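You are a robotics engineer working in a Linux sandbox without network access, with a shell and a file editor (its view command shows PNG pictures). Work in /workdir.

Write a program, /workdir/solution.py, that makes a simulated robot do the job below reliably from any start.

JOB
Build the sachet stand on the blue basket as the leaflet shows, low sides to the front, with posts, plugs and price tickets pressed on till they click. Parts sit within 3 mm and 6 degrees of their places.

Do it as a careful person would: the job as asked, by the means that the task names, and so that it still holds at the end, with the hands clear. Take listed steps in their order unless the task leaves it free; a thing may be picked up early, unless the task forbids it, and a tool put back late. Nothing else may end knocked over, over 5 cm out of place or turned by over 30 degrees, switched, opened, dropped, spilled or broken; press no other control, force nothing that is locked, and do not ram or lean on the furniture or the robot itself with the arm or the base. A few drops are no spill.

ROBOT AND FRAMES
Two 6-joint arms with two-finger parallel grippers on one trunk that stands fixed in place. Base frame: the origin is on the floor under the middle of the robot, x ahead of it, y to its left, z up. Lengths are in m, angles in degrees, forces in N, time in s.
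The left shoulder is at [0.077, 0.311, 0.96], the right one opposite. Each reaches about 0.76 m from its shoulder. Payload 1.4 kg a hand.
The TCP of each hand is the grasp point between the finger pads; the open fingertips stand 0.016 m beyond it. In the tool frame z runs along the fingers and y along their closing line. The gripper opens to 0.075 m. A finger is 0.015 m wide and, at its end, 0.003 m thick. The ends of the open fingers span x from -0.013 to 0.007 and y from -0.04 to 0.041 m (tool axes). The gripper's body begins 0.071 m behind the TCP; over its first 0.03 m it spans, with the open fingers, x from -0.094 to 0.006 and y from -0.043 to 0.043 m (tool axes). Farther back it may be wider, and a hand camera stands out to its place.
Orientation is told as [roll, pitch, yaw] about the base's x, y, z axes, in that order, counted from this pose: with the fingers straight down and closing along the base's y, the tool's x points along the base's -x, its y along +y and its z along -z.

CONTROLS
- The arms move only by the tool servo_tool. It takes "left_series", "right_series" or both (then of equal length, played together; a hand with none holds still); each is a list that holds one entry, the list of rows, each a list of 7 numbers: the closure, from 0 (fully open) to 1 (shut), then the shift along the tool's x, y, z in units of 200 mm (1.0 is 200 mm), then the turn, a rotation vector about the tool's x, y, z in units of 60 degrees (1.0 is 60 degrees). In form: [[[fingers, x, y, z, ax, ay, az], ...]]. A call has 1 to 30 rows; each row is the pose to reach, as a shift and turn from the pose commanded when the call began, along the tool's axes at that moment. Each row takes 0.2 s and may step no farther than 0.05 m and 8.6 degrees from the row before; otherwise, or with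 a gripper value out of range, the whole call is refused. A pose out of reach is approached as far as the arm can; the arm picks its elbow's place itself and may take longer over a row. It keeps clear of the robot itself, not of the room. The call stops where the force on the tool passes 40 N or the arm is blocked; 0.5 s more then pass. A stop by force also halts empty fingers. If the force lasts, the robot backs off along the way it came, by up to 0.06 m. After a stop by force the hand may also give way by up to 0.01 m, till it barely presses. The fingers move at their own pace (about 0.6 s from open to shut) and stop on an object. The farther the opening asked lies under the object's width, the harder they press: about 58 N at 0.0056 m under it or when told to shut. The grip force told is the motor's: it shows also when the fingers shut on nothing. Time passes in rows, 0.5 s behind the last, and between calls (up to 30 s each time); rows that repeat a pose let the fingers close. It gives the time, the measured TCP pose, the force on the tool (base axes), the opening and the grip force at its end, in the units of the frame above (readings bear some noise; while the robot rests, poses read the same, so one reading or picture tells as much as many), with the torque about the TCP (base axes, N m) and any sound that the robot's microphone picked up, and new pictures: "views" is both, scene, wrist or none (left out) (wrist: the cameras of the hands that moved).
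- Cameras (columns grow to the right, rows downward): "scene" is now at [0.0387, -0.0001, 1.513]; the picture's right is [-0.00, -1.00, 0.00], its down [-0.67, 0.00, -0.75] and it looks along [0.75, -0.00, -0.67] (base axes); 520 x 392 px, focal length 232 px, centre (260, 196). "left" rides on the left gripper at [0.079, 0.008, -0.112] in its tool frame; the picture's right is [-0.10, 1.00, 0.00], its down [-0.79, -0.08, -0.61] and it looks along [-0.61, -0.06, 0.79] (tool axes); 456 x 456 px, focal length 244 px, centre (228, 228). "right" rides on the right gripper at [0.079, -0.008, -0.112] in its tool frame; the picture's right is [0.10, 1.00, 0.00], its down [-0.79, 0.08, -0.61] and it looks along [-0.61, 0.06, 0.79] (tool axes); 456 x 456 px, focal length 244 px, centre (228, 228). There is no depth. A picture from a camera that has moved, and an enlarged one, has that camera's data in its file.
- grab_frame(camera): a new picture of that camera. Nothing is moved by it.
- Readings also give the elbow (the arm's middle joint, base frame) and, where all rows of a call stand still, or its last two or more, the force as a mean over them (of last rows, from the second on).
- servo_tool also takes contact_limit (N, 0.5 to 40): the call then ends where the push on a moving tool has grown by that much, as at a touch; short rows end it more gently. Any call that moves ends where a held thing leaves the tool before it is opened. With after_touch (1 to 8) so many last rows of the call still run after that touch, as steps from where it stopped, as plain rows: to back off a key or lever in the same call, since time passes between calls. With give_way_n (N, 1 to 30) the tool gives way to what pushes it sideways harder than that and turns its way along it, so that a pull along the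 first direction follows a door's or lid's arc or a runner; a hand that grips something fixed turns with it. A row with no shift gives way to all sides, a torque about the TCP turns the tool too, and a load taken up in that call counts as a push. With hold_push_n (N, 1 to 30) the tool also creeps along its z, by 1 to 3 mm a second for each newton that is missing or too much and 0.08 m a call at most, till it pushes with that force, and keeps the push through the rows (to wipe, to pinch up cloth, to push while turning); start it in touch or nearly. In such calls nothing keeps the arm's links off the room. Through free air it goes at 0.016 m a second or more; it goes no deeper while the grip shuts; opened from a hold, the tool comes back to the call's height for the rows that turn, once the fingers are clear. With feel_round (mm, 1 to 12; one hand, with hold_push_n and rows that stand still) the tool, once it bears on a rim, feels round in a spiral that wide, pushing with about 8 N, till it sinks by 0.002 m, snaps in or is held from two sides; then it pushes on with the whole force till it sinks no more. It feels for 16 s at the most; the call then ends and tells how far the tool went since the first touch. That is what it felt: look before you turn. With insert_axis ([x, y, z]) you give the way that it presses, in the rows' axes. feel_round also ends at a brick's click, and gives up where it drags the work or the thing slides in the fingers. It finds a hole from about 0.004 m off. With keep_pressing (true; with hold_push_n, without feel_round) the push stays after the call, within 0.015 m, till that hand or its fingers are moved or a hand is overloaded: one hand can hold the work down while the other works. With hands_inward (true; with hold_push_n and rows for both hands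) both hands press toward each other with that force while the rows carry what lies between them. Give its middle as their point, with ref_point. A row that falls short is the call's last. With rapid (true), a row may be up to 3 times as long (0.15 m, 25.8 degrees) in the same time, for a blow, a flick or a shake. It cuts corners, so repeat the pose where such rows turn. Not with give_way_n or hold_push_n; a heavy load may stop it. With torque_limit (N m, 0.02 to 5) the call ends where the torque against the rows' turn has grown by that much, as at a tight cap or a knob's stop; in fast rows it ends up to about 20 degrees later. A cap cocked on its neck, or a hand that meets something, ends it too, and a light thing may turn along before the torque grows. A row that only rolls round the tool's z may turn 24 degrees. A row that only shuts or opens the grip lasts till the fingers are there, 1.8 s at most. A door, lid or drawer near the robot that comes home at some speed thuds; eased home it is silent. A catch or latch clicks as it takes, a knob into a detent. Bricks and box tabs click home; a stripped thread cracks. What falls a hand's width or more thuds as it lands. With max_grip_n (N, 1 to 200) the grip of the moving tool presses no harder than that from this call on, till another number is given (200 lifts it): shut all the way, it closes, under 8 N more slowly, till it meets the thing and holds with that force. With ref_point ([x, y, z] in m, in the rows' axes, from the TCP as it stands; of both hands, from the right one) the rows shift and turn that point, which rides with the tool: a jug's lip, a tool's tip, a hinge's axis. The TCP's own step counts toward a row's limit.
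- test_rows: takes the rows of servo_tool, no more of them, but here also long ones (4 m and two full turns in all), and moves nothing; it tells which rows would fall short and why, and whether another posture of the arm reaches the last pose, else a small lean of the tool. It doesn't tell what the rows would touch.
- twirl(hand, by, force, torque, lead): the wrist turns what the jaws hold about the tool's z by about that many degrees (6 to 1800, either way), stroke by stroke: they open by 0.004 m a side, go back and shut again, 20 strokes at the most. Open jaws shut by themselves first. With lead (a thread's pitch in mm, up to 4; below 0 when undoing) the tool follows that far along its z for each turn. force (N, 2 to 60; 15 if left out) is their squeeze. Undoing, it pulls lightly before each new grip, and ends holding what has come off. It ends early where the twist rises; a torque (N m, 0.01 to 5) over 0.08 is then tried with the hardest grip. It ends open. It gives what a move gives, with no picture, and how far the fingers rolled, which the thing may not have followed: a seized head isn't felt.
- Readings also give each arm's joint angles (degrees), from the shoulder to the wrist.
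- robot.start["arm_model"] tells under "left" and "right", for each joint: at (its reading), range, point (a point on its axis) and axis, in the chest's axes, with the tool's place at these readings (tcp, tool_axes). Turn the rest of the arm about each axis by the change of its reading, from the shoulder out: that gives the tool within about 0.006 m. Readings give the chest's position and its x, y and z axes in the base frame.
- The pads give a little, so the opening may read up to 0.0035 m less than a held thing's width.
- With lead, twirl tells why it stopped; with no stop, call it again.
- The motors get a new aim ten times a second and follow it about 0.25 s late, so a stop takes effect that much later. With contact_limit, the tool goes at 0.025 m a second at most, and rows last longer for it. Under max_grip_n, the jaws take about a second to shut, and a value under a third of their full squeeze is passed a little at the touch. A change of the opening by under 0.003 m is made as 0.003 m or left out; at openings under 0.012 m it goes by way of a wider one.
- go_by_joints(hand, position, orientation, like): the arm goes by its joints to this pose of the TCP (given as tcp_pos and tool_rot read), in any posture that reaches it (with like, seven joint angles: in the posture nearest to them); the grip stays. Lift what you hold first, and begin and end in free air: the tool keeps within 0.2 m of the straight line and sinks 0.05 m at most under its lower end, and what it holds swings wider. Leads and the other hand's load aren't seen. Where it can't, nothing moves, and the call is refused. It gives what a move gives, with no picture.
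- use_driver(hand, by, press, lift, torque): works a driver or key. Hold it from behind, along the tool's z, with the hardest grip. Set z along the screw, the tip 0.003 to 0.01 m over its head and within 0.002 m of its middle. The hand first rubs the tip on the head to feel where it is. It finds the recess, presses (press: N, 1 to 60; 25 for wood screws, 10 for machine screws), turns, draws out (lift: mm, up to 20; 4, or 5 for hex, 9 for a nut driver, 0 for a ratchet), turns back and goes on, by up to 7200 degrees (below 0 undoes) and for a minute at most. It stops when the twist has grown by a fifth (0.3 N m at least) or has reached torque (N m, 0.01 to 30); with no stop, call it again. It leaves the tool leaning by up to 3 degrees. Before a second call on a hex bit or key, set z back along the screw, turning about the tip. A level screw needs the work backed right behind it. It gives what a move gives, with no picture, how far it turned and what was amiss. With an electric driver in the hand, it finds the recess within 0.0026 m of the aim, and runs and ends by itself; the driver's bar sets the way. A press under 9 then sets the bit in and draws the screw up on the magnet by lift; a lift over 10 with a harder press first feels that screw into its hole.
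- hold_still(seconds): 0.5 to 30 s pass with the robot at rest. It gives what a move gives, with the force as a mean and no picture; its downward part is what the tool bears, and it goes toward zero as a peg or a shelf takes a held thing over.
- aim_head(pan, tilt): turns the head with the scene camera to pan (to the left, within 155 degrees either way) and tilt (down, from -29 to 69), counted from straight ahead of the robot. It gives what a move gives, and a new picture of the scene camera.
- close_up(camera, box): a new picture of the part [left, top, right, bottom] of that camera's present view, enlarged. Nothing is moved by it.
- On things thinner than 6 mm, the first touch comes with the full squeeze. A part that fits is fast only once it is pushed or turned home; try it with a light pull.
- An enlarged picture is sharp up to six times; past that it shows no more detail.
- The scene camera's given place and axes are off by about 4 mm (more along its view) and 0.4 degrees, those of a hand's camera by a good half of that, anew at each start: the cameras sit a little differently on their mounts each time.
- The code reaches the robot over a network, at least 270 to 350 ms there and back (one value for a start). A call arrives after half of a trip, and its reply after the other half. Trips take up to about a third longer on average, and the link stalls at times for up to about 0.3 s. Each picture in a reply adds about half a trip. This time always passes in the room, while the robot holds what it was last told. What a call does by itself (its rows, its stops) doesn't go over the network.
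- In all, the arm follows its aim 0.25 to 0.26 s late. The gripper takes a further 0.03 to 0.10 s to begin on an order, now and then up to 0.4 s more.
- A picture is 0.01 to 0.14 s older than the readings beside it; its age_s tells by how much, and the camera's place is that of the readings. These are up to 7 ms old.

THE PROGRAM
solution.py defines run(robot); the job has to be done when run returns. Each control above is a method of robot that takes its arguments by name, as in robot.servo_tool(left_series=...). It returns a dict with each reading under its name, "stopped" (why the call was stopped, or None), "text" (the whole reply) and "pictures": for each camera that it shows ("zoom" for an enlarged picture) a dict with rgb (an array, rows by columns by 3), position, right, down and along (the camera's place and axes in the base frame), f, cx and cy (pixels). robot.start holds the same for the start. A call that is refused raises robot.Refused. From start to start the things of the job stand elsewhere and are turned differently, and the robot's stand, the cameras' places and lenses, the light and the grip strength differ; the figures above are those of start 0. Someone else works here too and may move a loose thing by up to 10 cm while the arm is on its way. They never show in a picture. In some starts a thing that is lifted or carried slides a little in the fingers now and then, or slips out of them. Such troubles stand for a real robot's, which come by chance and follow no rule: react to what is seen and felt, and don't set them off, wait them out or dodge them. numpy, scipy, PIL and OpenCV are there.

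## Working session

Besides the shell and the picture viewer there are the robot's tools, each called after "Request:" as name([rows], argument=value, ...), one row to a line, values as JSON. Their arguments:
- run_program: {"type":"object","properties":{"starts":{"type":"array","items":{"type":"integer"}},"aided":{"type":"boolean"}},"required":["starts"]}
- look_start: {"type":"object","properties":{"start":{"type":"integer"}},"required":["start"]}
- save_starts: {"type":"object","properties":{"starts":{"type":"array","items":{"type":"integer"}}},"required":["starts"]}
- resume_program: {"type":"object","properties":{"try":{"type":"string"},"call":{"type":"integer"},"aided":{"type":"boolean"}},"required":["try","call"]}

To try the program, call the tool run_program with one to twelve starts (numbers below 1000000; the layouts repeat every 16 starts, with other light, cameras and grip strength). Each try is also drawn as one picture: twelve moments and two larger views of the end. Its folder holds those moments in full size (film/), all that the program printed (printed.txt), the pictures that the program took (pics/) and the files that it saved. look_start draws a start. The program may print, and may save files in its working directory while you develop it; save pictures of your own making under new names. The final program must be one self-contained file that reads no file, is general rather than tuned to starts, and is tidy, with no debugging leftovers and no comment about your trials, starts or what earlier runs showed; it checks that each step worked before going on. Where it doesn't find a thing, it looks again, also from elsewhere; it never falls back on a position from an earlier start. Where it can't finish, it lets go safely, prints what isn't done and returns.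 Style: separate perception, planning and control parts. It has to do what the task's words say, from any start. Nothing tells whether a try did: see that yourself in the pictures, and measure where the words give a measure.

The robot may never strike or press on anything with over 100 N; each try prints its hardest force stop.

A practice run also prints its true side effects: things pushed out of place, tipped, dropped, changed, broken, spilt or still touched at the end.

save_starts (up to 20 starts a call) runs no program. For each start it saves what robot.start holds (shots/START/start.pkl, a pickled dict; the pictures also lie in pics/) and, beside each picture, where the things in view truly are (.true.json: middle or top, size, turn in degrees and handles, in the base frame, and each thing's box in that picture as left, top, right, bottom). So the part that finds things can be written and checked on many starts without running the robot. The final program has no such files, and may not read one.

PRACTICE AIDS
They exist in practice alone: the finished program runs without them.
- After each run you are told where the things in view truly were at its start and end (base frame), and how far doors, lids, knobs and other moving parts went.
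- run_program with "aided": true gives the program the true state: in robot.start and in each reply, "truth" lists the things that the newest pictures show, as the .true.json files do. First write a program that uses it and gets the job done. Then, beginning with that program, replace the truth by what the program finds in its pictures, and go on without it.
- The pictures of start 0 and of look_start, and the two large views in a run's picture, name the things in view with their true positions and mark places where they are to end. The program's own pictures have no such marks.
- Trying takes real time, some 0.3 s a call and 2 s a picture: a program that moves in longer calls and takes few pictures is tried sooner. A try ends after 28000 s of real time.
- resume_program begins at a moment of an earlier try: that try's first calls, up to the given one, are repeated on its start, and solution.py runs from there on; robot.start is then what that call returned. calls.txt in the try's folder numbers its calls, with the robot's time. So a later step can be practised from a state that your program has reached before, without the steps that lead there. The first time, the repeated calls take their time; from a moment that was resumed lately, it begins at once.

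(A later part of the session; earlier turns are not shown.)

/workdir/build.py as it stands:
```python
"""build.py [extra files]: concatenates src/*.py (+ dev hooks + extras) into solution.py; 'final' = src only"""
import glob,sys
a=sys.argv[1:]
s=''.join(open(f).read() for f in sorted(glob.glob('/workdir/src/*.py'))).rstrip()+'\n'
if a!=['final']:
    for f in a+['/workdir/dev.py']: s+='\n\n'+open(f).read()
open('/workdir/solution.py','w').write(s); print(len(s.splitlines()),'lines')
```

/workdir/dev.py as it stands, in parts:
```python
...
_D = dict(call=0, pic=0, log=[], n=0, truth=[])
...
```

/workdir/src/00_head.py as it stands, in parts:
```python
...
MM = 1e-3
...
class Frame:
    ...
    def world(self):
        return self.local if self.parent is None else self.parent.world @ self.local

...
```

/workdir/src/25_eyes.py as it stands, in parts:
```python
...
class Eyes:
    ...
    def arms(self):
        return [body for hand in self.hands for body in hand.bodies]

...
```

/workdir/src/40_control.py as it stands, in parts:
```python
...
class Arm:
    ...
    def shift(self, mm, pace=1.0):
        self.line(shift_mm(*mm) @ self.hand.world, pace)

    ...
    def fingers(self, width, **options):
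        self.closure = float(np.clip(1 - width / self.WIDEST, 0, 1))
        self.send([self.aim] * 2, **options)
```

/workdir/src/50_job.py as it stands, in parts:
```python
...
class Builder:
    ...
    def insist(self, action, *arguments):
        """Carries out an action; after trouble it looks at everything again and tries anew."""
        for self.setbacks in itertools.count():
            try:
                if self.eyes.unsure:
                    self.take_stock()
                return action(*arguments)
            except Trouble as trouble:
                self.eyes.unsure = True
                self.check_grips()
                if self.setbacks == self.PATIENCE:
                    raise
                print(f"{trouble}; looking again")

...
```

```bash
cd /workdir && grep -E "===|hold|width|again|recog|snap|built|cannot|grip \[.*\] 0\.[0-6]|yellow 0\.[0-6]" runs/026_start42/printed.txt | cut -c1-190 | head -70
```

```text
=== step 16 yellow header call 730 time 1752.1 cpu 1
   recognise c736 True 1 views [791. -92. 781.] -> [725. -93. 748.] lean 90 None
   hold left blue pillar tilt 68 hd 0 [-9.  0.  4.] w 18 q [-46.  59.  82. -28. -16.  -5.]
   fit003 c744 p8 0.6s 0.85/342 | left [-0.  -0.7  0. ][ 0.  -0.   0.1] | blue b 0.85/248 0.4 | header 0.92/12 0.3 | ticket 1.00/35 0.6 | divide 0.96/25 0.5 | yellow 0.55/22 0.4
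   width 0.017
   hold right yellow header tilt 140 hd 180 [-12.  95.   3.] w 16 q [24. 69. 58.  0. -6.  0.]
   fit006 c763 p12 0.1s 0.70/145 | right [-0.3  0.4 -0.6][-0.2  0.1  0. ] | blue b 0.85/73 0.5 | header 1.00/16 0.3 | yellow 0.43/56 0.5
   fit007 c763 p12 0.2s 0.69/144 | right [-0.9  0.3 -0.4][ 0.1 -0.7 -0.4] | blue b 0.88/72 0.2 | header 1.00/16 0.3 | yellow 0.38/56 1.3
   fit008 c763 p12 0.2s 0.71/143 | right [-0.8  0.4 -0.5][ 0.1 -0.7 -0.4] | blue b 0.88/72 0.2 | header 1.00/16 0.3 | yellow 0.40/55 1.3
   width 0.0144
   fit010 c770 p14 0.8s 0.79/333 | right [0.2 0.7 1.4][-0.1 -0.1 -0.1] | grip [0.1 0.1 0.9][-0.8 -0.9 -0.9] 0.51/53 | blue b 0.88/234 1.4 | header 0.63/46 0.4
   fit011 c770 p14 0.8s 0.77/346 | right [0.2 0.7 1.4][-0.1 -0.1 -0.1] | grip [-0.6  0.  -0.4][-0.9  3.4 -1.2] 0.52/65 | blue b 0.88/234 1.4 | header 0.62/47 0.4
   hold left yellow header tilt 74 hd -40 [ -9. 103.  61.] w 16 q [-34. -26. 120.  33.  -7. -78.]
   width 0.0144
   hold right blue pillar tilt 68 hd 0 [-9.  0.  4.] w 18 q [ 29.  41. 119. -42.  41.  25.]
   width 0.017
   hold right blue pillar tilt 64 hd 0 [-9.  0.  4.] w 18 q [ -7.  40. 119. -45. -18.  -6.]
   width 0.017
=== step 17 white plug call 855 time 2181.7 cpu 77
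   hold right white plug tilt 48 hd 0 [-7.  0. 32.] w 22 q [ -5.  28. 131. -16.  34.  44.]
   width 0.0205
   fit028 c871 p38 0.3s 0.87/389 | right [ 0.9 -0.6  0.2][ 0.1 -0.1 -0.2] | grip [-1.6  0.2 -3. ][-0.4 -3.3 -0.3] 0.63/107 | divide 0.92/92 0.2 | plug r 0.98/190 2.1
   fit029 c871 p38 0.3s 0.86/391 | right [ 0.9 -0.6  0.2][ 0.1 -0.1 -0.2] | grip [-0.7  0.1 -3.8][-0.3 -4.2 -0. ] 0.61/109 | divide 0.92/92 0.2 | plug r 0.98/190 2.1
   !! call 891  ['heard: snap']
=== step 18 white plug call 895 time 2277.2 cpu 84
   hold right white plug tilt 36 hd 0 [-6.  0. 33.] w 22 q [-13.  30. 120. -10.   1.   6.]
   width 0.0202
   fit038 c913 p49 0.7s 0.90/334 | right [ 0.  -1.6 -0.8][0.2 0.1 0.4] | grip [0.1 0.  0.1][-0.   0.1  0. ] 0.68/28 | blue b 0.92/301 0.8 | header 1.00/5 0.4
   fit039 c913 p49 0.7s 0.91/332 | right [ 0.  -1.6 -0.8][0.2 0.1 0.4] | grip [0.1 0.  0. ][-0.   0.4  0. ] 0.68/28 | blue b 0.93/299 0.8 | header 1.00/5 0.4
   fit040 c913 p49 0.7s 0.91/333 | right [ 0.  -1.6 -0.8][0.2 0.1 0.4] | grip [0.1 0.  0. ][-0.   0.4 -0. ] 0.68/28 | blue b 0.93/300 0.8 | header 1.00/5 0.4
   !! call 928  ['heard: snap']
the stand is built
```

```bash
cd /workdir && cp -r src bak/src_026 && cat > exp/opt_hdrop.py <<'E'
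_insp0 = Builder.inspect; _did = []
def _insp(self, part):
    if part.kind == 'header' and not _did:
        _did.append(1); rng = np.random.default_rng(int(abs(self.bench.stand.world[0, 3]) * 1e6)); arm = self.arms[part.root]
        arm.shift((rng.choice([-1, 1]) * rng.uniform(4, 9), rng.uniform(-3, 3), 0))
        print('   DROP c', _D['call']); arm.fingers(24 * MM); arm.fingers(0)
    return _insp0(self, part)
Builder.inspect = _insp
E
./py build.py exp/opt_hdrop.py
```

```text
2260 lines
```

Request:
run_program(starts=[160,161,162,163,164,165,166,168,169,171,172,173], aided=true)

```text
start 160: the program ran to its end; ended at 1848 s after 772 calls; force stops 0; side effects: none; picture: runs/027_start160/film.png
truly, at the start (base frame, m): blue basket middle [0.635, -0.045, 0.762], turned -97.0 degrees; basket divider middle [0.529, -0.216, 0.774], turned -94.0 degrees; red basket middle [0.733, 0.218, 0.762], turned -117.0 degrees; basket divider middle [0.526, -0.256, 0.774], turned -94.0 degrees; green basket middle [0.692, -0.35, 0.762], turned -92.0 degrees; basket divider middle [0.523, -0.296, 0.774], turned -94.0 degrees; header sign middle [0.769, -0.043, 0.781], turned -90.0 degrees; blue price ticket middle [0.491, -0.106, 0.769], turned -96.0 degrees; blue post middle [0.488, 0.304, 0.788], turned -87.0 degrees; blue post middle [0.49, 0.264, 0.788], turned -87.0 degrees; blue post middle [0.492, 0.224, 0.788], turned -87.0 degrees; blue post middle [0.494, 0.184, 0.788], turned -87.0 degrees; red price ticket middle [0.503, 0.01, 0.769], turned -96.0 degrees; red post middle [0.532, 0.306, 0.788], turned -87.0 degrees; red post middle [0.534, 0.266, 0.788], turned -87.0 degrees; red post middle [0.536, 0.226, 0.788], turned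 -87.0 degrees
truly, at the end (base frame, m): blue basket middle [0.617, -0.021, 0.762], turned -109.0 degrees; basket divider middle [0.617, -0.022, 0.97], turned -109.0 degrees; red basket middle [0.617, -0.021, 0.862], turned -109.0 degrees; basket divider middle [0.617, -0.022, 0.87], turned -109.0 degrees; green basket middle [0.617, -0.022, 0.962], turned -109.0 degrees; basket divider middle [0.618, -0.021, 0.77], turned -109.0 degrees; header sign middle [0.834, -0.047, 0.748], turned -102.0 degrees; blue price ticket middle [0.575, 0.041, 0.773], turned -109.0 degrees; blue post middle [0.591, 0.088, 0.812], turned -129.0 degrees; blue post middle [0.704, 0.05, 0.812], turned -159.0 degrees; blue post middle [0.53, -0.092, 0.812], turned -119.0 degrees; blue post middle [0.644, -0.13, 0.812], turned -140.0 degrees; red price ticket middle [0.575, 0.04, 0.873], turned -109.0 degrees; red post middle [0.591, 0.088, 0.912], turned -128.0 degrees; red post middle [0.704, 0.05, 0.912], turned -148.0 degrees; red post middle [0.53, -0.092, 0.912], turned -139.0 degrees

start 161: the program ran to its end; ended at 1745 s after 733 calls; force stops 0; side effects: none; picture: runs/027_start161/film.png
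truly, at the start (base frame, m): blue basket middle [0.613, -0.067, 0.762], turned -75.0 degrees; basket divider middle [0.481, -0.231, 0.774], turned -92.0 degrees; red basket middle [0.699, 0.212, 0.762], turned -79.0 degrees; basket divider middle [0.479, -0.271, 0.774], turned -92.0 degrees; green basket middle [0.691, -0.333, 0.762], turned -93.0 degrees; basket divider middle [0.478, -0.311, 0.774], turned -92.0 degrees; header sign middle [0.75, -0.063, 0.781], turned -89.0 degrees; blue price ticket middle [0.465, -0.008, 0.769], turned -87.0 degrees; blue post middle [0.5, 0.31, 0.788], turned -118.0 degrees; blue post middle [0.481, 0.274, 0.788], turned -118.0 degrees; blue post middle [0.463, 0.239, 0.788], turned -118.0 degrees; blue post middle [0.444, 0.204, 0.788], turned -118.0 degrees; red price ticket middle [0.458, 0.108, 0.769], turned -87.0 degrees; red post middle [0.539, 0.289, 0.788], turned -118.0 degrees; red post middle [0.52, 0.254, 0.788], turned -118.0 degrees; red post middle [0.502, 0.218, 0.788], turned -118.0 degrees
truly, at the end (base frame, m): blue basket middle [0.605, -0.086, 0.762], turned -66.0 degrees; basket divider middle [0.603, -0.085, 0.97], turned -66.0 degrees; red basket middle [0.604, -0.086, 0.862], turned -66.0 degrees; basket divider middle [0.605, -0.085, 0.87], turned -66.0 degrees; green basket middle [0.604, -0.085, 0.962], turned -66.0 degrees; basket divider middle [0.605, -0.085, 0.77], turned -66.0 degrees; header sign middle [0.722, -0.067, 0.765], turned -79.0 degrees; blue price ticket middle [0.532, -0.069, 0.773], turned -66.0 degrees; blue post middle [0.512, -0.023, 0.812], turned -152.0 degrees; blue post middle [0.621, 0.025, 0.812], turned -137.0 degrees; blue post middle [0.588, -0.197, 0.812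], turned -156.0 degrees; blue post middle [0.698, -0.149, 0.812], turned -145.0 degrees; red price ticket middle [0.531, -0.069, 0.873], turned -67.0 degrees; red post middle [0.511, -0.023, 0.912], turned -147.0 degrees; red post middle [0.621, 0.025, 0.912], turned -126.0 degrees; red post middle [0.588, -0.197, 0.912], turned -146.0 degrees

start 162: the program ran to its end; ended at 1932 s after 765 calls; force stops 0; side effects: none; picture: runs/027_start162/film.png
truly, at the start (base frame, m): blue basket middle [0.641, -0.046, 0.762], turned -88.0 degrees; basket divider middle [0.466, -0.223, 0.774], turned -92.0 degrees; red basket middle [0.798, 0.2, 0.762], turned -74.0 degrees; basket divider middle [0.465, -0.263, 0.774], turned -92.0 degrees; green basket middle [0.69, -0.314, 0.762], turned -73.0 degrees; basket divider middle [0.464, -0.303, 0.774], turned -92.0 degrees; header sign middle [0.775, -0.05, 0.781], turned -99.0 degrees; blue price ticket middle [0.485, -0.081, 0.769], turned -82.0 degrees; blue post middle [0.437, 0.239, 0.788], turned -68.0 degrees; blue post middle [0.453, 0.202, 0.788], turned -68.0 degrees; blue post middle [0.468, 0.165, 0.788], turned -68.0 degrees; blue post middle [0.483, 0.128, 0.788], turned -68.0 degrees; red price ticket middle [0.469, 0.034, 0.769], turned -82.0 degrees; red post middle [0.478, 0.256, 0.788], turned -68.0 degrees; red post middle [0.493, 0.219, 0.788], turned -68.0 degrees; red post middle [0.509, 0.182, 0.788], turned -68.0 degrees
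truly, at the end (base frame, m): blue basket middle [0.635, -0.043, 0.762], turned -93.0 degrees; basket divider middle [0.633, -0.042, 0.97], turned -93.0 degrees; red basket middle [0.634, -0.043, 0.862], turned -93.0 degrees; basket divider middle [0.635, -0.043, 0.87], turned -93.0 degrees; green basket middle [0.634, -0.042, 0.962], turned -93.0 degrees; basket divider middle [0.635, -0.043, 0.77], turned -93.0 degrees; header sign middle [0.834, -0.055, 0.748], turned -96.0 degrees; blue price ticket middle [0.577, 0.005, 0.773], turned -93.0 degrees; blue post middle [0.579, 0.055, 0.812], turned -84.0 degrees; blue post middle [0.699, 0.049, 0.812], turned -113.0 degrees; blue post middle [0.57, -0.135, 0.812], turned -116.0 degrees; blue post middle [0.69, -0.141, 0.812], turned -102.0 degrees; red price ticket middle [0.576, 0.005, 0.873], turned -93.0 degrees; red post middle [0.579, 0.055, 0.912], turned -94.0 degrees; red post middle [0.699, 0.049, 0.912], turned -113.0 degrees; red post middle [0.569, -0.135, 0.912], turned -103.0 degrees

start 163: the program ran to its end; ended at 1966 s after 780 calls; force stops 0; side effects: none; picture: runs/027_start163/film.png
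truly, at the start (base frame, m): blue basket middle [0.593, -0.05, 0.762], turned -83.0 degrees; basket divider middle [0.479, -0.209, 0.774], turned -89.0 degrees; red basket middle [0.685, 0.211, 0.762], turned -81.0 degrees; basket divider middle [0.48, -0.249, 0.774], turned -89.0 degrees; green basket middle [0.651, -0.351, 0.762], turned -84.0 degrees; basket divider middle [0.48, -0.289, 0.774], turned -89.0 degrees; header sign middle [0.759, -0.108, 0.781], turned -84.0 degrees; blue price ticket middle [0.466, -0.133, 0.769], turned -89.0 degrees; blue post middle [0.435, 0.239, 0.788], turned -66.0 degrees; blue post middle [0.451, 0.203, 0.788], turned -66.0 degrees; blue post middle [0.468, 0.166, 0.788], turned -66.0 degrees; blue post middle [0.484, 0.13, 0.788], turned -66.0 degrees; red price ticket middle [0.463, -0.017, 0.769], turned -89.0 degrees; red post middle [0.476, 0.257, 0.788], turned -66.0 degrees; red post middle [0.492, 0.221, 0.788], turned -66.0 degrees; red post middle [0.508, 0.184, 0.788], turned -66.0 degrees
truly, at the end (base frame, m): blue basket middle [0.583, -0.044, 0.762], turned -84.0 degrees; basket divider middle [0.582, -0.043, 0.97], turned -84.0 degrees; red basket middle [0.582, -0.044, 0.862], turned -84.0 degrees; basket divider middle [0.582, -0.043, 0.87], turned -84.0 degrees; green basket middle [0.581, -0.043, 0.962], turned -84.0 degrees; basket divider middle [0.583, -0.044, 0.77], turned -84.0 degrees; header sign middle [0.707, -0.102, 0.748], turned -85.0 degrees; blue price ticket middle [0.518, -0.005, 0.773], turned -84.0 degrees; blue post middle [0.514, 0.045, 0.812], turned -91.0 degrees; blue post middle [0.633, 0.057, 0.812], turned -104.0 degrees; blue post middle [0.532, -0.144, 0.812], turned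 -105.0 degrees; blue post middle [0.651, -0.132, 0.812], turned -94.0 degrees; red price ticket middle [0.518, -0.005, 0.873], turned -84.0 degrees; red post middle [0.513, 0.045, 0.912], turned -94.0 degrees; red post middle [0.632, 0.057, 0.912], turned -104.0 degrees; red post middle [0.531, -0.144, 0.912], turned -94.0 degrees

start 164: the program ran to its end; ended at 2077 s after 814 calls; force stops 0; side effects: none; picture: runs/027_start164/film.png
truly, at the start (base frame, m): blue basket middle [0.602, -0.068, 0.762], turned -90.0 degrees; basket divider middle [0.498, -0.239, 0.774], turned -77.0 degrees; red basket middle [0.762, 0.247, 0.762], turned -105.0 degrees; basket divider middle [0.507, -0.278, 0.774], turned -77.0 degrees; green basket middle [0.684, -0.358, 0.762], turned -99.0 degrees; basket divider middle [0.517, -0.317, 0.774], turned -77.0 degrees; header sign middle [0.784, -0.083, 0.781], turned -107.0 degrees; blue price ticket middle [0.495, -0.142, 0.769], turned -89.0 degrees; blue post middle [0.469, 0.209, 0.788], turned -93.0 degrees; blue post middle [0.467, 0.169, 0.788], turned -93.0 degrees; blue post middle [0.465, 0.129, 0.788], turned -93.0 degrees; blue post middle [0.463, 0.089, 0.788], turned -93.0 degrees; red price ticket middle [0.493, -0.026, 0.769], turned -89.0 degrees; red post middle [0.513, 0.206, 0.788], turned -93.0 degrees; red post middle [0.511, 0.166, 0.788], turned -93.0 degrees; red post middle [0.509, 0.126, 0.788], turned -93.0 degrees
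truly, at the end (base frame, m): blue basket middle [0.609, -0.055, 0.762], turned -88.0 degrees; basket divider middle [0.608, -0.054, 0.97], turned -88.0 degrees; red basket middle [0.609, -0.054, 0.862], turned -88.0 degrees; basket divider middle [0.61, -0.055, 0.87], turned -88.0 degrees; green basket middle [0.608, -0.054, 0.962], turned -88.0 degrees; basket divider middle [0.608, -0.055, 0.77], turned -88.0 degrees; header sign middle [0.845, -0.098, 0.748], turned -109.0 degrees; blue price ticket middle [0.547, -0.012, 0.773], turned -89.0 degrees; blue post middle [0.546, 0.038, 0.812], turned -104.0 degrees; blue post middle [0.666, 0.042, 0.812], turned -109.0 degrees; blue post middle [0.551, -0.152, 0.812], turned -130.0 degrees; blue post middle [0.671, -0.148, 0.812], turned -129.0 degrees; red price ticket middle [0.547, -0.011, 0.873], turned -88.0 degrees; red post middle [0.546, 0.039, 0.912], turned -108.0 degrees; red post middle [0.666, 0.042, 0.912], turned -98.0 degrees; red post middle [0.551, -0.151, 0.912], turned -130.0 degrees

start 165: the program ran to its end; ended at 1723 s after 748 calls; force stops 0; side effects: none; picture: runs/027_start165/film.png
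truly, at the start (base frame, m): blue basket middle [0.607, -0.054, 0.762], turned -83.0 degrees; basket divider middle [0.507, -0.229, 0.774], turned -95.0 degrees; red basket middle [0.704, 0.257, 0.762], turned -76.0 degrees; basket divider middle [0.503, -0.269, 0.774], turned -95.0 degrees; green basket middle [0.671, -0.335, 0.762], turned -79.0 degrees; basket divider middle [0.499, -0.309, 0.774], turned -95.0 degrees; header sign middle [0.745, -0.036, 0.781], turned -83.0 degrees; blue price ticket middle [0.459, -0.139, 0.769], turned -93.0 degrees; blue post middle [0.447, 0.284, 0.788], turned -97.0 degrees; blue post middle [0.442, 0.244, 0.788], turned -97.0 degrees; blue post middle [0.437, 0.205, 0.788], turned -97.0 degrees; blue post middle [0.433, 0.165, 0.788], turned -97.0 degrees; red price ticket middle [0.466, -0.023, 0.769], turned -93.0 degrees; red post middle [0.49, 0.279, 0.788], turned -97.0 degrees; red post middle [0.486, 0.239, 0.788], turned -97.0 degrees; red post middle [0.481, 0.2, 0.788], turned -97.0 degrees
truly, at the end (base frame, m): blue basket middle [0.608, -0.043, 0.762], turned -84.0 degrees; basket divider middle [0.607, -0.042, 0.97], turned -84.0 degrees; red basket middle [0.608, -0.043, 0.862], turned -84.0 degrees; basket divider middle [0.607, -0.043, 0.87], turned -84.0 degrees; green basket middle [0.607, -0.042, 0.962], turned -84.0 degrees; basket divider middle [0.608, -0.044, 0.77], turned -84.0 degrees; header sign middle [0.795, -0.02, 0.748], turned -85.0 degrees; blue price ticket middle [0.544, -0.005, 0.773], turned -84.0 degrees; blue post middle [0.538, 0.045, 0.812], turned -122.0 degrees; blue post middle [0.658, 0.058, 0.812], turned -113.0 degrees; blue post middle [0.559, -0.144, 0.812],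 turned -133.0 degrees; blue post middle [0.678, -0.131, 0.812], turned -133.0 degrees; red price ticket middle [0.543, -0.005, 0.873], turned -84.0 degrees; red post middle [0.538, 0.045, 0.912], turned -124.0 degrees; red post middle [0.657, 0.058, 0.912], turned -113.0 degrees; red post middle [0.558, -0.144, 0.912], turned -132.0 degrees

start 166: the program ran to its end; ended at 2005 s after 796 calls; force stops 0; side effects: none; picture: runs/027_start166/film.png
truly, at the start (base frame, m): blue basket middle [0.637, -0.045, 0.762], turned -86.0 degrees; basket divider middle [0.49, -0.209, 0.774], turned -96.0 degrees; red basket middle [0.659, 0.215, 0.762], turned -94.0 degrees; basket divider middle [0.485, -0.249, 0.774], turned -96.0 degrees; green basket middle [0.676, -0.329, 0.762], turned -97.0 degrees; basket divider middle [0.481, -0.289, 0.774], turned -96.0 degrees; header sign middle [0.758, -0.05, 0.781], turned -90.0 degrees; blue price ticket middle [0.505, -0.12, 0.769], turned -81.0 degrees; blue post middle [0.462, 0.225, 0.788], turned -79.0 degrees; blue post middle [0.469, 0.186, 0.788], turned -79.0 degrees; blue post middle [0.476, 0.147, 0.788], turned -79.0 degrees; blue post middle [0.484, 0.107, 0.788], turned -79.0 degrees; red price ticket middle [0.486, -0.006, 0.769], turned -81.0 degrees; red post middle [0.505, 0.233, 0.788], turned -79.0 degrees; red post middle [0.512, 0.194, 0.788], turned -79.0 degrees; red post middle [0.52, 0.155, 0.788], turned -79.0 degrees
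truly, at the end (base frame, m): blue basket middle [0.634, -0.058, 0.762], turned -87.0 degrees; basket divider middle [0.634, -0.057, 0.97], turned -87.0 degrees; red basket middle [0.635, -0.057, 0.862], turned -87.0 degrees; basket divider middle [0.635, -0.057, 0.87], turned -87.0 degrees; green basket middle [0.634, -0.057, 0.962], turned -87.0 degrees; basket divider middle [0.635, -0.058, 0.77], turned -87.0 degrees; header sign middle [0.767, -0.042, 0.794], turned -91.0 degrees; blue price ticket middle [0.572, -0.015, 0.773], turned -87.0 degrees; blue post middle [0.57, 0.034, 0.812], turned -106.0 degrees; blue post middle [0.579, -0.155, 0.812], turned -117.0 degrees; blue post middle [0.699, -0.15, 0.812], turned -108.0 degrees; red price ticket middle [0.573, -0.015, 0.873], turned -88.0 degrees; red post middle [0.57, 0.035, 0.912], turned -99.0 degrees; red post middle [0.69, 0.04, 0.912], turned -97.0 degrees; red post middle [0.579, -0.155, 0.912], turned -107.0 degrees; red post middle [0.699, -0.149, 0.912], turned -107.0 degrees

start 168: the program ran to its end; ended at 2247 s after 900 calls; force stops 0; side effects: none; picture: runs/027_start168/film.png
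truly, at the start (base frame, m): blue basket middle [0.622, -0.045, 0.762], turned -86.0 degrees; basket divider middle [0.463, -0.231, 0.774], turned -96.0 degrees; red basket middle [0.706, 0.228, 0.762], turned -56.0 degrees; basket divider middle [0.458, -0.271, 0.774], turned -96.0 degrees; green basket middle [0.689, -0.311, 0.762], turned -92.0 degrees; basket divider middle [0.454, -0.311, 0.774], turned -96.0 degrees; header sign middle [0.74, -0.052, 0.781], turned -89.0 degrees; blue price ticket middle [0.471, -0.11, 0.769], turned -94.0 degrees; blue post middle [0.445, 0.283, 0.788], turned -84.0 degrees; blue post middle [0.449, 0.244, 0.788], turned -84.0 degrees; blue post middle [0.453, 0.204, 0.788], turned -84.0 degrees; blue post middle [0.457, 0.164, 0.788], turned -84.0 degrees; red price ticket middle [0.479, 0.006, 0.769], turned -94.0 degrees; red post middle [0.488, 0.288, 0.788], turned -84.0 degrees; red post middle [0.493, 0.248, 0.788], turned -84.0 degrees; red post middle [0.497, 0.208, 0.788], turned -84.0 degrees
truly, at the end (base frame, m): blue basket middle [0.614, -0.068, 0.762], turned -90.0 degrees; basket divider middle [0.613, -0.068, 0.97], turned -90.0 degrees; red basket middle [0.613, -0.068, 0.862], turned -90.0 degrees; basket divider middle [0.614, -0.068, 0.87], turned -90.0 degrees; green basket middle [0.612, -0.068, 0.962], turned -90.0 degrees; basket divider middle [0.614, -0.068, 0.77], turned -90.0 degrees; header sign middle [0.672, -0.068, 1.004], turned -90.0 degrees; blue price ticket middle [0.554, -0.022, 0.773], turned -90.0 degrees; blue post middle [0.554, 0.028, 0.812], turned -106.0 degrees; blue post middle [0.553, -0.162, 0.812], turned -120.0 degrees; blue post middle [0.673, -0.163, 0.812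], turned -119.0 degrees; red price ticket middle [0.553, -0.023, 0.873], turned -90.0 degrees; red post middle [0.554, 0.027, 0.912], turned -110.0 degrees; red post middle [0.674, 0.027, 0.912], turned -130.0 degrees; red post middle [0.553, -0.163, 0.912], turned -120.0 degrees; red post middle [0.673, -0.163, 0.912], turned -119.0 degrees

start 169: the program ran to its end; ended at 1971 s after 800 calls; force stops 0; side effects: none; picture: runs/027_start169/film.png
truly, at the start (base frame, m): blue basket middle [0.622, -0.078, 0.762], turned -94.0 degrees; basket divider middle [0.509, -0.233, 0.774], turned -94.0 degrees; red basket middle [0.666, 0.203, 0.762], turned -90.0 degrees; green basket middle [0.695, -0.35, 0.762], turned -108.0 degrees; basket divider middle [0.503, -0.312, 0.774], turned -94.0 degrees; header sign middle [0.763, -0.076, 0.781], turned -82.0 degrees; blue price ticket middle [0.499, -0.082, 0.769], turned -74.0 degrees; blue post middle [0.473, 0.24, 0.788], turned -85.0 degrees; blue post middle [0.477, 0.2, 0.788], turned -85.0 degrees; blue post middle [0.48, 0.16, 0.788], turned -85.0 degrees; blue post middle [0.484, 0.121, 0.788], turned -85.0 degrees; red price ticket middle [0.467, 0.029, 0.769], turned -74.0 degrees; red post middle [0.517, 0.244, 0.788], turned -85.0 degrees; red post middle [0.52, 0.204, 0.788], turned -85.0 degrees; red post middle [0.524, 0.164, 0.788], turned -85.0 degrees; red post middle [0.528, 0.125, 0.788], turned -85.0 degrees
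truly, at the end (base frame, m): blue basket middle [0.621, -0.072, 0.762], turned -95.0 degrees; basket divider middle [0.619, -0.072, 0.97], turned -96.0 degrees; red basket middle [0.62, -0.072, 0.862], turned -96.0 degrees; basket divider middle [0.621, -0.072, 0.87], turned -95.0 degrees; green basket middle [0.619, -0.072, 0.962], turned -96.0 degrees; basket divider middle [0.621, -0.073, 0.77], turned -96.0 degrees; header sign middle [0.679, -0.078, 1.004], turned -96.0 degrees; blue price ticket middle [0.565, -0.022, 0.773], turned -96.0 degrees; blue post middle [0.57, 0.028, 0.812], turned -100.0 degrees; blue post middle [0.689, 0.016, 0.812], turned -114.0 degrees; blue post middle [0.552, -0.161, 0.812], turned -125.0 degrees; blue post middle [0.671, -0.173, 0.812], turned -125.0 degrees; red price ticket middle [0.565, -0.022, 0.873], turned -96.0 degrees; red post middle [0.569, 0.028, 0.912], turned -115.0 degrees; red post middle [0.551, -0.161, 0.912], turned -114.0 degrees; red post middle [0.671, -0.172, 0.912], turned -116.0 degrees

start 171: the program ran to its end; ended at 1843 s after 767 calls; force stops 0; side effects: none; picture: runs/027_start171/film.png
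truly, at the start (base frame, m): blue basket middle [0.609, -0.071, 0.762], turned -87.0 degrees; basket divider middle [0.476, -0.232, 0.774], turned -104.0 degrees; red basket middle [0.736, 0.209, 0.762], turned -104.0 degrees; basket divider middle [0.466, -0.27, 0.774], turned -104.0 degrees; green basket middle [0.678, -0.356, 0.762], turned -104.0 degrees; basket divider middle [0.457, -0.309, 0.774], turned -104.0 degrees; header sign middle [0.736, -0.07, 0.781], turned -91.0 degrees; blue price ticket middle [0.474, -0.104, 0.769], turned -83.0 degrees; blue post middle [0.488, 0.234, 0.788], turned -102.0 degrees; blue post middle [0.48, 0.195, 0.788], turned -102.0 degrees; blue post middle [0.472, 0.156, 0.788], turned -102.0 degrees; blue post middle [0.464, 0.117, 0.788], turned -102.0 degrees; red price ticket middle [0.459, 0.011, 0.769], turned -83.0 degrees; red post middle [0.531, 0.225, 0.788], turned -102.0 degrees; red post middle [0.523, 0.186, 0.788], turned -102.0 degrees; red post middle [0.515, 0.147, 0.788], turned -102.0 degrees
truly, at the end (base frame, m): blue basket middle [0.608, -0.067, 0.762], turned -91.0 degrees; basket divider middle [0.607, -0.066, 0.97], turned -91.0 degrees; red basket middle [0.608, -0.067, 0.862], turned -91.0 degrees; basket divider middle [0.609, -0.067, 0.87], turned -91.0 degrees; green basket middle [0.607, -0.066, 0.962], turned -91.0 degrees; basket divider middle [0.609, -0.068, 0.77], turned -91.0 degrees; header sign middle [0.706, -0.084, 0.759], turned -90.0 degrees; blue price ticket middle [0.549, -0.021, 0.773], turned -91.0 degrees; blue post middle [0.55, 0.029, 0.812], turned -111.0 degrees; blue post middle [0.67, 0.027, 0.812], turned -131.0 degrees; blue post middle [0.547, -0.161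, 0.812], turned -140.0 degrees; blue post middle [0.667, -0.163, 0.812], turned -140.0 degrees; red price ticket middle [0.549, -0.021, 0.873], turned -91.0 degrees; red post middle [0.549, 0.029, 0.912], turned -121.0 degrees; red post middle [0.669, 0.027, 0.912], turned -120.0 degrees; red post middle [0.546, -0.161, 0.912], turned -141.0 degrees

start 172: the program ran to its end; ended at 1781 s after 771 calls; force stops 0; side effects: none; picture: runs/027_start172/film.png
truly, at the start (base frame, m): blue basket middle [0.601, -0.056, 0.762], turned -93.0 degrees; basket divider middle [0.527, -0.209, 0.774], turned -93.0 degrees; red basket middle [0.72, 0.207, 0.762], turned -81.0 degrees; basket divider middle [0.525, -0.249, 0.774], turned -93.0 degrees; green basket middle [0.677, -0.363, 0.762], turned -93.0 degrees; basket divider middle [0.523, -0.289, 0.774], turned -93.0 degrees; header sign middle [0.782, -0.077, 0.781], turned -82.0 degrees; blue price ticket middle [0.449, -0.092, 0.769], turned -92.0 degrees; blue post middle [0.451, 0.221, 0.788], turned -77.0 degrees; blue post middle [0.46, 0.182, 0.788], turned -77.0 degrees; blue post middle [0.47, 0.143, 0.788], turned -77.0 degrees; blue post middle [0.479, 0.104, 0.788], turned -77.0 degrees; red price ticket middle [0.453, 0.023, 0.769], turned -92.0 degrees; red post middle [0.494, 0.231, 0.788], turned -77.0 degrees; red post middle [0.503, 0.192, 0.788], turned -77.0 degrees; red post middle [0.512, 0.153, 0.788], turned -77.0 degrees
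truly, at the end (base frame, m): blue basket middle [0.603, -0.045, 0.762], turned -94.0 degrees; basket divider middle [0.603, -0.044, 0.97], turned -94.0 degrees; red basket middle [0.603, -0.045, 0.862], turned -94.0 degrees; basket divider middle [0.603, -0.045, 0.87], turned -94.0 degrees; green basket middle [0.603, -0.044, 0.962], turned -94.0 degrees; basket divider middle [0.604, -0.045, 0.77], turned -94.0 degrees; header sign middle [0.809, -0.07, 0.763], turned -89.0 degrees; blue price ticket middle [0.547, 0.004, 0.773], turned -94.0 degrees; blue post middle [0.551, 0.054, 0.812], turned -95.0 degrees; blue post middle [0.67, 0.045, 0.812], turned -104.0 degrees; blue post middle [0.536, -0.135, 0.812], turned -105.0 degrees; blue post middle [0.656, -0.144, 0.812], turned -102.0 degrees; red price ticket middle [0.546, 0.005, 0.873], turned -94.0 degrees; red post middle [0.55, 0.055, 0.912], turned -95.0 degrees; red post middle [0.67, 0.046, 0.912], turned -104.0 degrees; red post middle [0.536, -0.135, 0.912], turned -105.0 degrees

start 173: the program ran to its end; ended at 1829 s after 748 calls; force stops 0; side effects: none; picture: runs/027_start173/film.png
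truly, at the start (base frame, m): blue basket middle [0.643, -0.043, 0.762], turned -94.0 degrees; basket divider middle [0.514, -0.223, 0.774], turned -65.0 degrees; red basket middle [0.712, 0.222, 0.762], turned -72.0 degrees; basket divider middle [0.531, -0.26, 0.774], turned -65.0 degrees; green basket middle [0.701, -0.354, 0.762], turned -87.0 degrees; basket divider middle [0.548, -0.296, 0.774], turned -65.0 degrees; header sign middle [0.763, -0.063, 0.781], turned -89.0 degrees; blue price ticket middle [0.474, -0.092, 0.769], turned -110.0 degrees; blue post middle [0.428, 0.204, 0.788], turned -66.0 degrees; blue post middle [0.444, 0.167, 0.788], turned -66.0 degrees; blue post middle [0.46, 0.13, 0.788], turned -66.0 degrees; blue post middle [0.476, 0.094, 0.788], turned -66.0 degrees; red price ticket middle [0.513, 0.018, 0.769], turned -110.0 degrees; red post middle [0.468, 0.221, 0.788], turned -66.0 degrees; red post middle [0.484, 0.185, 0.788], turned -66.0 degrees; red post middle [0.5, 0.148, 0.788], turned -66.0 degrees
truly, at the end (base frame, m): blue basket middle [0.633, -0.034, 0.762], turned -91.0 degrees; basket divider middle [0.631, -0.035, 0.97], turned -91.0 degrees; red basket middle [0.633, -0.034, 0.862], turned -91.0 degrees; basket divider middle [0.633, -0.035, 0.87], turned -92.0 degrees; green basket middle [0.632, -0.035, 0.962], turned -91.0 degrees; basket divider middle [0.633, -0.034, 0.77], turned -91.0 degrees; header sign middle [0.816, -0.072, 0.748], turned -104.0 degrees; blue price ticket middle [0.574, 0.012, 0.773], turned -91.0 degrees; blue post middle [0.575, 0.062, 0.812], turned -72.0 degrees; blue post middle [0.571, -0.128, 0.812], turned -87.0 degrees; blue post middle [0.69, -0.13, 0.812], turned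 -91.0 degrees; red price ticket middle [0.574, 0.012, 0.873], turned -91.0 degrees; red post middle [0.575, 0.062, 0.912], turned -72.0 degrees; red post middle [0.695, 0.059, 0.912], turned -101.0 degrees; red post middle [0.57, -0.128, 0.912], turned -91.0 degrees; red post middle [0.69, -0.131, 0.912], turned -88.0 degrees
```

```bash
cd /workdir; for d in runs/027_*; do echo "## $d snaps $(grep -c 'heard: snap' $d/printed.txt) | before drop: $(sed '/DROP/q' $d/printed.txt | grep -E 'again|slipped' | tr '\n' ';')"; sed -n '/DROP/,$p' $d/printed.txt | grep -E "again|slipped|recog|cannot|built|hold.*header" | cut -c1-110 | sed 's/c[0-9]* //; s/; looking again//' | awk '{k=substr($0,1,22)} c[k]++<2' | head -8; done; ls runs/027_start160/pics | wc -l
```

```text
## runs/027_start160 snaps 11 | before drop: the white divider is not where it was; looking again;
the yellow header has slipped out of the right hand
the yellow header is not where it was
   recognise False 1 views [781. -42. 781.] -> [777. -41. 838.] lean 2 None
the yellow header was not found
   recognise False 1 views [781. -42. 781.] -> [777. -41. 838.] lean 2 None
the yellow header was not found
cannot go on: the yellow header was not found
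## runs/027_start161 snaps 11 | before drop: 
the yellow header has slipped out of the left hand
the yellow header is not where it was
   recognise False 1 views [749. -71. 781.] -> [752. -70. 825.] lean 1 None
the yellow header was not found
   recognise False 1 views [749. -71. 781.] -> [752. -70. 825.] lean 1 None
the yellow header was not found
cannot go on: the yellow header was not found
## runs/027_start162 snaps 11 | before drop: 
the yellow header has slipped out of the right hand
the yellow header is not where it was
   recognise False 1 views [774. -44. 781.] -> [768. -46. 829.] lean 1 None
   recognise False 1 views [ 823. -144.  750.] -> [768. -46. 829.] lean 1 None
the yellow header was not found
the yellow header was not found
cannot go on: the yellow header was not found
## runs/027_start163 snaps 11 | before drop: 
the yellow header has slipped out of the right hand
the yellow header is not where it was
   recognise False 1 views [ 755. -113.  781.] -> [ 763. -110.  829.] lean 1 None
   recognise False 2 views [ 695. -190.  751.] -> [ 763. -110.  829.] lean 1 None
the yellow header was not found
   recognise False 1 views [ 753. -112.  781.] -> [ 763. -110.  829.] lean 1 None
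   recognise False 2 views [ 694. -190.  751.] -> [ 763. -110.  829.] lean 1 None
the yellow header was not found
## runs/027_start164 snaps 11 | before drop: 
the yellow header has slipped out of the right hand
the yellow header is not where it was
   recognise False 1 views [784. -79. 781.] -> [778. -77. 831.] lean 1 None
   recognise False 2 views [ 819. -182.  750.] -> [778. -77. 831.] lean 1 None
the yellow header was not found
   recognise False 1 views [788. -82. 781.] -> [778. -77. 831.] lean 1 None
   recognise False 2 views [ 819. -182.  750.] -> [778. -77. 831.] lean 1 None
the yellow header was not found
## runs/027_start165 snaps 11 | before drop: 
the yellow header has slipped out of the right hand
the yellow header is not where it was
   recognise False 1 views [741. -42. 781.] -> [733. -43. 826.] lean 1 None
the yellow header was not found
   recognise False 1 views [741. -42. 781.] -> [733. -43. 826.] lean 1 None
the yellow header was not found
cannot go on: the yellow header was not found
## runs/027_start166 snaps 11 | before drop: no hand can take the yellow header; looking again;
the yellow header has slipped out of the left hand
the yellow header is not where it was
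   recognise False 1 views [751. -50. 781.] -> [759. -53. 838.] lean 1 None
   recognise False 1 views [810.  58. 750.] -> [759. -53. 838.] lean 1 None
the yellow header was not found
the yellow header was not found
cannot go on: the yellow header was not found
## runs/027_start168 snaps 13 | before drop: 
the yellow header has slipped out of the left hand
the yellow header is not where it was
   recognise False 1 views [734. -50. 781.] -> [745. -51. 823.] lean 0 None
   recognise False 2 views [764.  48. 751.] -> [745. -51. 823.] lean 0 None
the yellow header was not found
   recognise False 1 views [733. -49. 781.] -> [745. -51. 823.] lean 0 None
   recognise False 2 views [765.  48. 751.] -> [745. -51. 823.] lean 0 None
the yellow header was not found
## runs/027_start169 snaps 13 | before drop: 
the yellow header has slipped out of the right hand
the yellow header is not where it was
   recognise False 1 views [756. -70. 781.] -> [756. -73. 833.] lean 2 None
   recognise True 2 views [ 805. -177.  750.] -> [757. -71. 781.] lean 0 header rack
   hold right yellow header tilt 70 hd 35 [ -10. -102.   63.] w 16 q [  2.  81.  36.  -4. -40. -18.]
the stand is built
## runs/027_start171 snaps 11 | before drop: 
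the yellow header has slipped out of the right hand
the yellow header is not where it was
   recognise False 1 views [731. -66. 781.] -> [737. -66. 825.] lean 0 None
the yellow header was not found
   recognise False 1 views [731. -66. 781.] -> [737. -66. 825.] lean 0 None
the yellow header was not found
cannot go on: the yellow header was not found
## runs/027_start172 snaps 11 | before drop: 
the yellow header has slipped out of the right hand
the yellow header is not where it was
   recognise False 1 views [775. -75. 781.] -> [772. -77. 825.] lean 1 None
the yellow header was not found
   recognise False 1 views [775. -75. 781.] -> [772. -77. 825.] lean 1 None
the yellow header was not found
cannot go on: the yellow header was not found
## runs/027_start173 snaps 11 | before drop: 
the yellow header has slipped out of the right hand
the yellow header is not where it was
   recognise False 1 views [754. -59. 781.] -> [774. -59. 832.] lean 1 None
   recognise False 1 views [ 799. -159.  750.] -> [774. -59. 832.] lean 1 None
the yellow header was not found
the yellow header was not found
cannot go on: the yellow header was not found
514
```

```bash
cd /workdir && awk 'length>120 {print FILENAME": "FNR": "length}' src/*.py; ./py build.py final; grep -c "DROP\|_D\[" solution.py
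```

```text
src/20_perception.py: 280: 121
src/30_planning.py: 207: 121
2125 lines
0
```

Request:
run_program(starts=[53,58])

```text
start 53: the program ran to its end; ended at 1803 s after 752 calls; force stops 0; side effects: none; picture: runs/028_start53/film.png
truly, at the start (base frame, m): blue basket middle [0.607, -0.054, 0.762], turned -83.0 degrees; basket divider middle [0.507, -0.229, 0.774], turned -95.0 degrees; red basket middle [0.704, 0.257, 0.762], turned -76.0 degrees; green basket middle [0.671, -0.335, 0.762], turned -79.0 degrees; basket divider middle [0.499, -0.309, 0.774], turned -95.0 degrees; header sign middle [0.745, -0.036, 0.781], turned -83.0 degrees; blue price ticket middle [0.459, -0.139, 0.769], turned -93.0 degrees; blue post middle [0.447, 0.284, 0.788], turned -97.0 degrees; blue post middle [0.442, 0.244, 0.788], turned -97.0 degrees; blue post middle [0.437, 0.205, 0.788], turned -97.0 degrees; blue post middle [0.433, 0.165, 0.788], turned -97.0 degrees; red price ticket middle [0.466, -0.023, 0.769], turned -93.0 degrees; red post middle [0.49, 0.279, 0.788], turned -97.0 degrees; red post middle [0.486, 0.239, 0.788], turned -97.0 degrees; red post middle [0.481, 0.2, 0.788], turned -97.0 degrees; red post middle [0.476, 0.16, 0.788], turned -97.0 degrees
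truly, at the end (base frame, m): blue basket middle [0.604, -0.076, 0.762], turned -79.0 degrees; basket divider middle [0.602, -0.076, 0.97], turned -79.0 degrees; red basket middle [0.603, -0.076, 0.862], turned -79.0 degrees; basket divider middle [0.604, -0.075, 0.87], turned -79.0 degrees; green basket middle [0.603, -0.076, 0.962], turned -79.0 degrees; basket divider middle [0.604, -0.076, 0.77], turned -79.0 degrees; header sign middle [0.661, -0.064, 1.004], turned -79.0 degrees; blue price ticket middle [0.536, -0.043, 0.773], turned -79.0 degrees; blue post middle [0.526, 0.006, 0.812], turned -111.0 degrees; blue post middle [0.563, -0.181, 0.812], turned -128.0 degrees; blue post middle [0.681, -0.158, 0.812], turned -128.0 degrees; red price ticket middle [0.536, -0.043, 0.873], turned -79.0 degrees; red post middle [0.526, 0.006, 0.912], turned -119.0 degrees; red post middle [0.644, 0.029, 0.912], turned -119.0 degrees; red post middle [0.562, -0.181, 0.912], turned -128.0 degrees; red post middle [0.68, -0.158, 0.912], turned -128.0 degrees
the stand is built

start 58: the program ran to its end; ended at 2031 s after 819 calls; force stops 0; side effects: none; picture: runs/028_start58/film.png
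truly, at the start (base frame, m): blue basket middle [0.62, -0.071, 0.762], turned -89.0 degrees; red basket middle [0.682, 0.211, 0.762], turned -106.0 degrees; basket divider middle [0.465, -0.283, 0.774], turned -92.0 degrees; green basket middle [0.646, -0.35, 0.762], turned -93.0 degrees; basket divider middle [0.464, -0.323, 0.774], turned -92.0 degrees; header sign middle [0.789, -0.093, 0.781], turned -61.0 degrees; blue price ticket middle [0.46, -0.087, 0.769], turned -93.0 degrees; blue post middle [0.491, 0.224, 0.788], turned -99.0 degrees; blue post middle [0.484, 0.185, 0.788], turned -99.0 degrees; blue post middle [0.478, 0.145, 0.788], turned -99.0 degrees; blue post middle [0.472, 0.106, 0.788], turned -99.0 degrees; red price ticket middle [0.467, 0.029, 0.769], turned -93.0 degrees; red post middle [0.534, 0.217, 0.788], turned -99.0 degrees; red post middle [0.528, 0.178, 0.788], turned -99.0 degrees; red post middle [0.522, 0.138, 0.788], turned -99.0 degrees; red post middle [0.515, 0.099, 0.788], turned -99.0 degrees
truly, at the end (base frame, m): blue basket middle [0.608, -0.096, 0.762], turned -98.0 degrees; basket divider middle [0.607, -0.096, 0.97], turned -98.0 degrees; red basket middle [0.608, -0.097, 0.862], turned -98.0 degrees; basket divider middle [0.608, -0.097, 0.87], turned -98.0 degrees; green basket middle [0.607, -0.097, 0.962], turned -98.0 degrees; basket divider middle [0.608, -0.097, 0.77], turned -98.0 degrees; header sign middle [0.666, -0.105, 1.004], turned -98.0 degrees; blue price ticket middle [0.555, -0.044, 0.773], turned -98.0 degrees; blue post middle [0.561, 0.006, 0.812], turned -125.0 degrees; blue post middle [0.68, -0.01, 0.812], turned -138.0 degrees; blue post middle [0.536, -0.183, 0.812], turned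 -137.0 degrees; blue post middle [0.655, -0.199, 0.812], turned -138.0 degrees; red price ticket middle [0.554, -0.044, 0.873], turned -98.0 degrees; red post middle [0.561, 0.005, 0.912], turned -127.0 degrees; red post middle [0.68, -0.011, 0.912], turned -137.0 degrees; red post middle [0.535, -0.183, 0.912], turned -138.0 degrees
no hand can take the yellow header; looking again
the stand is built
```

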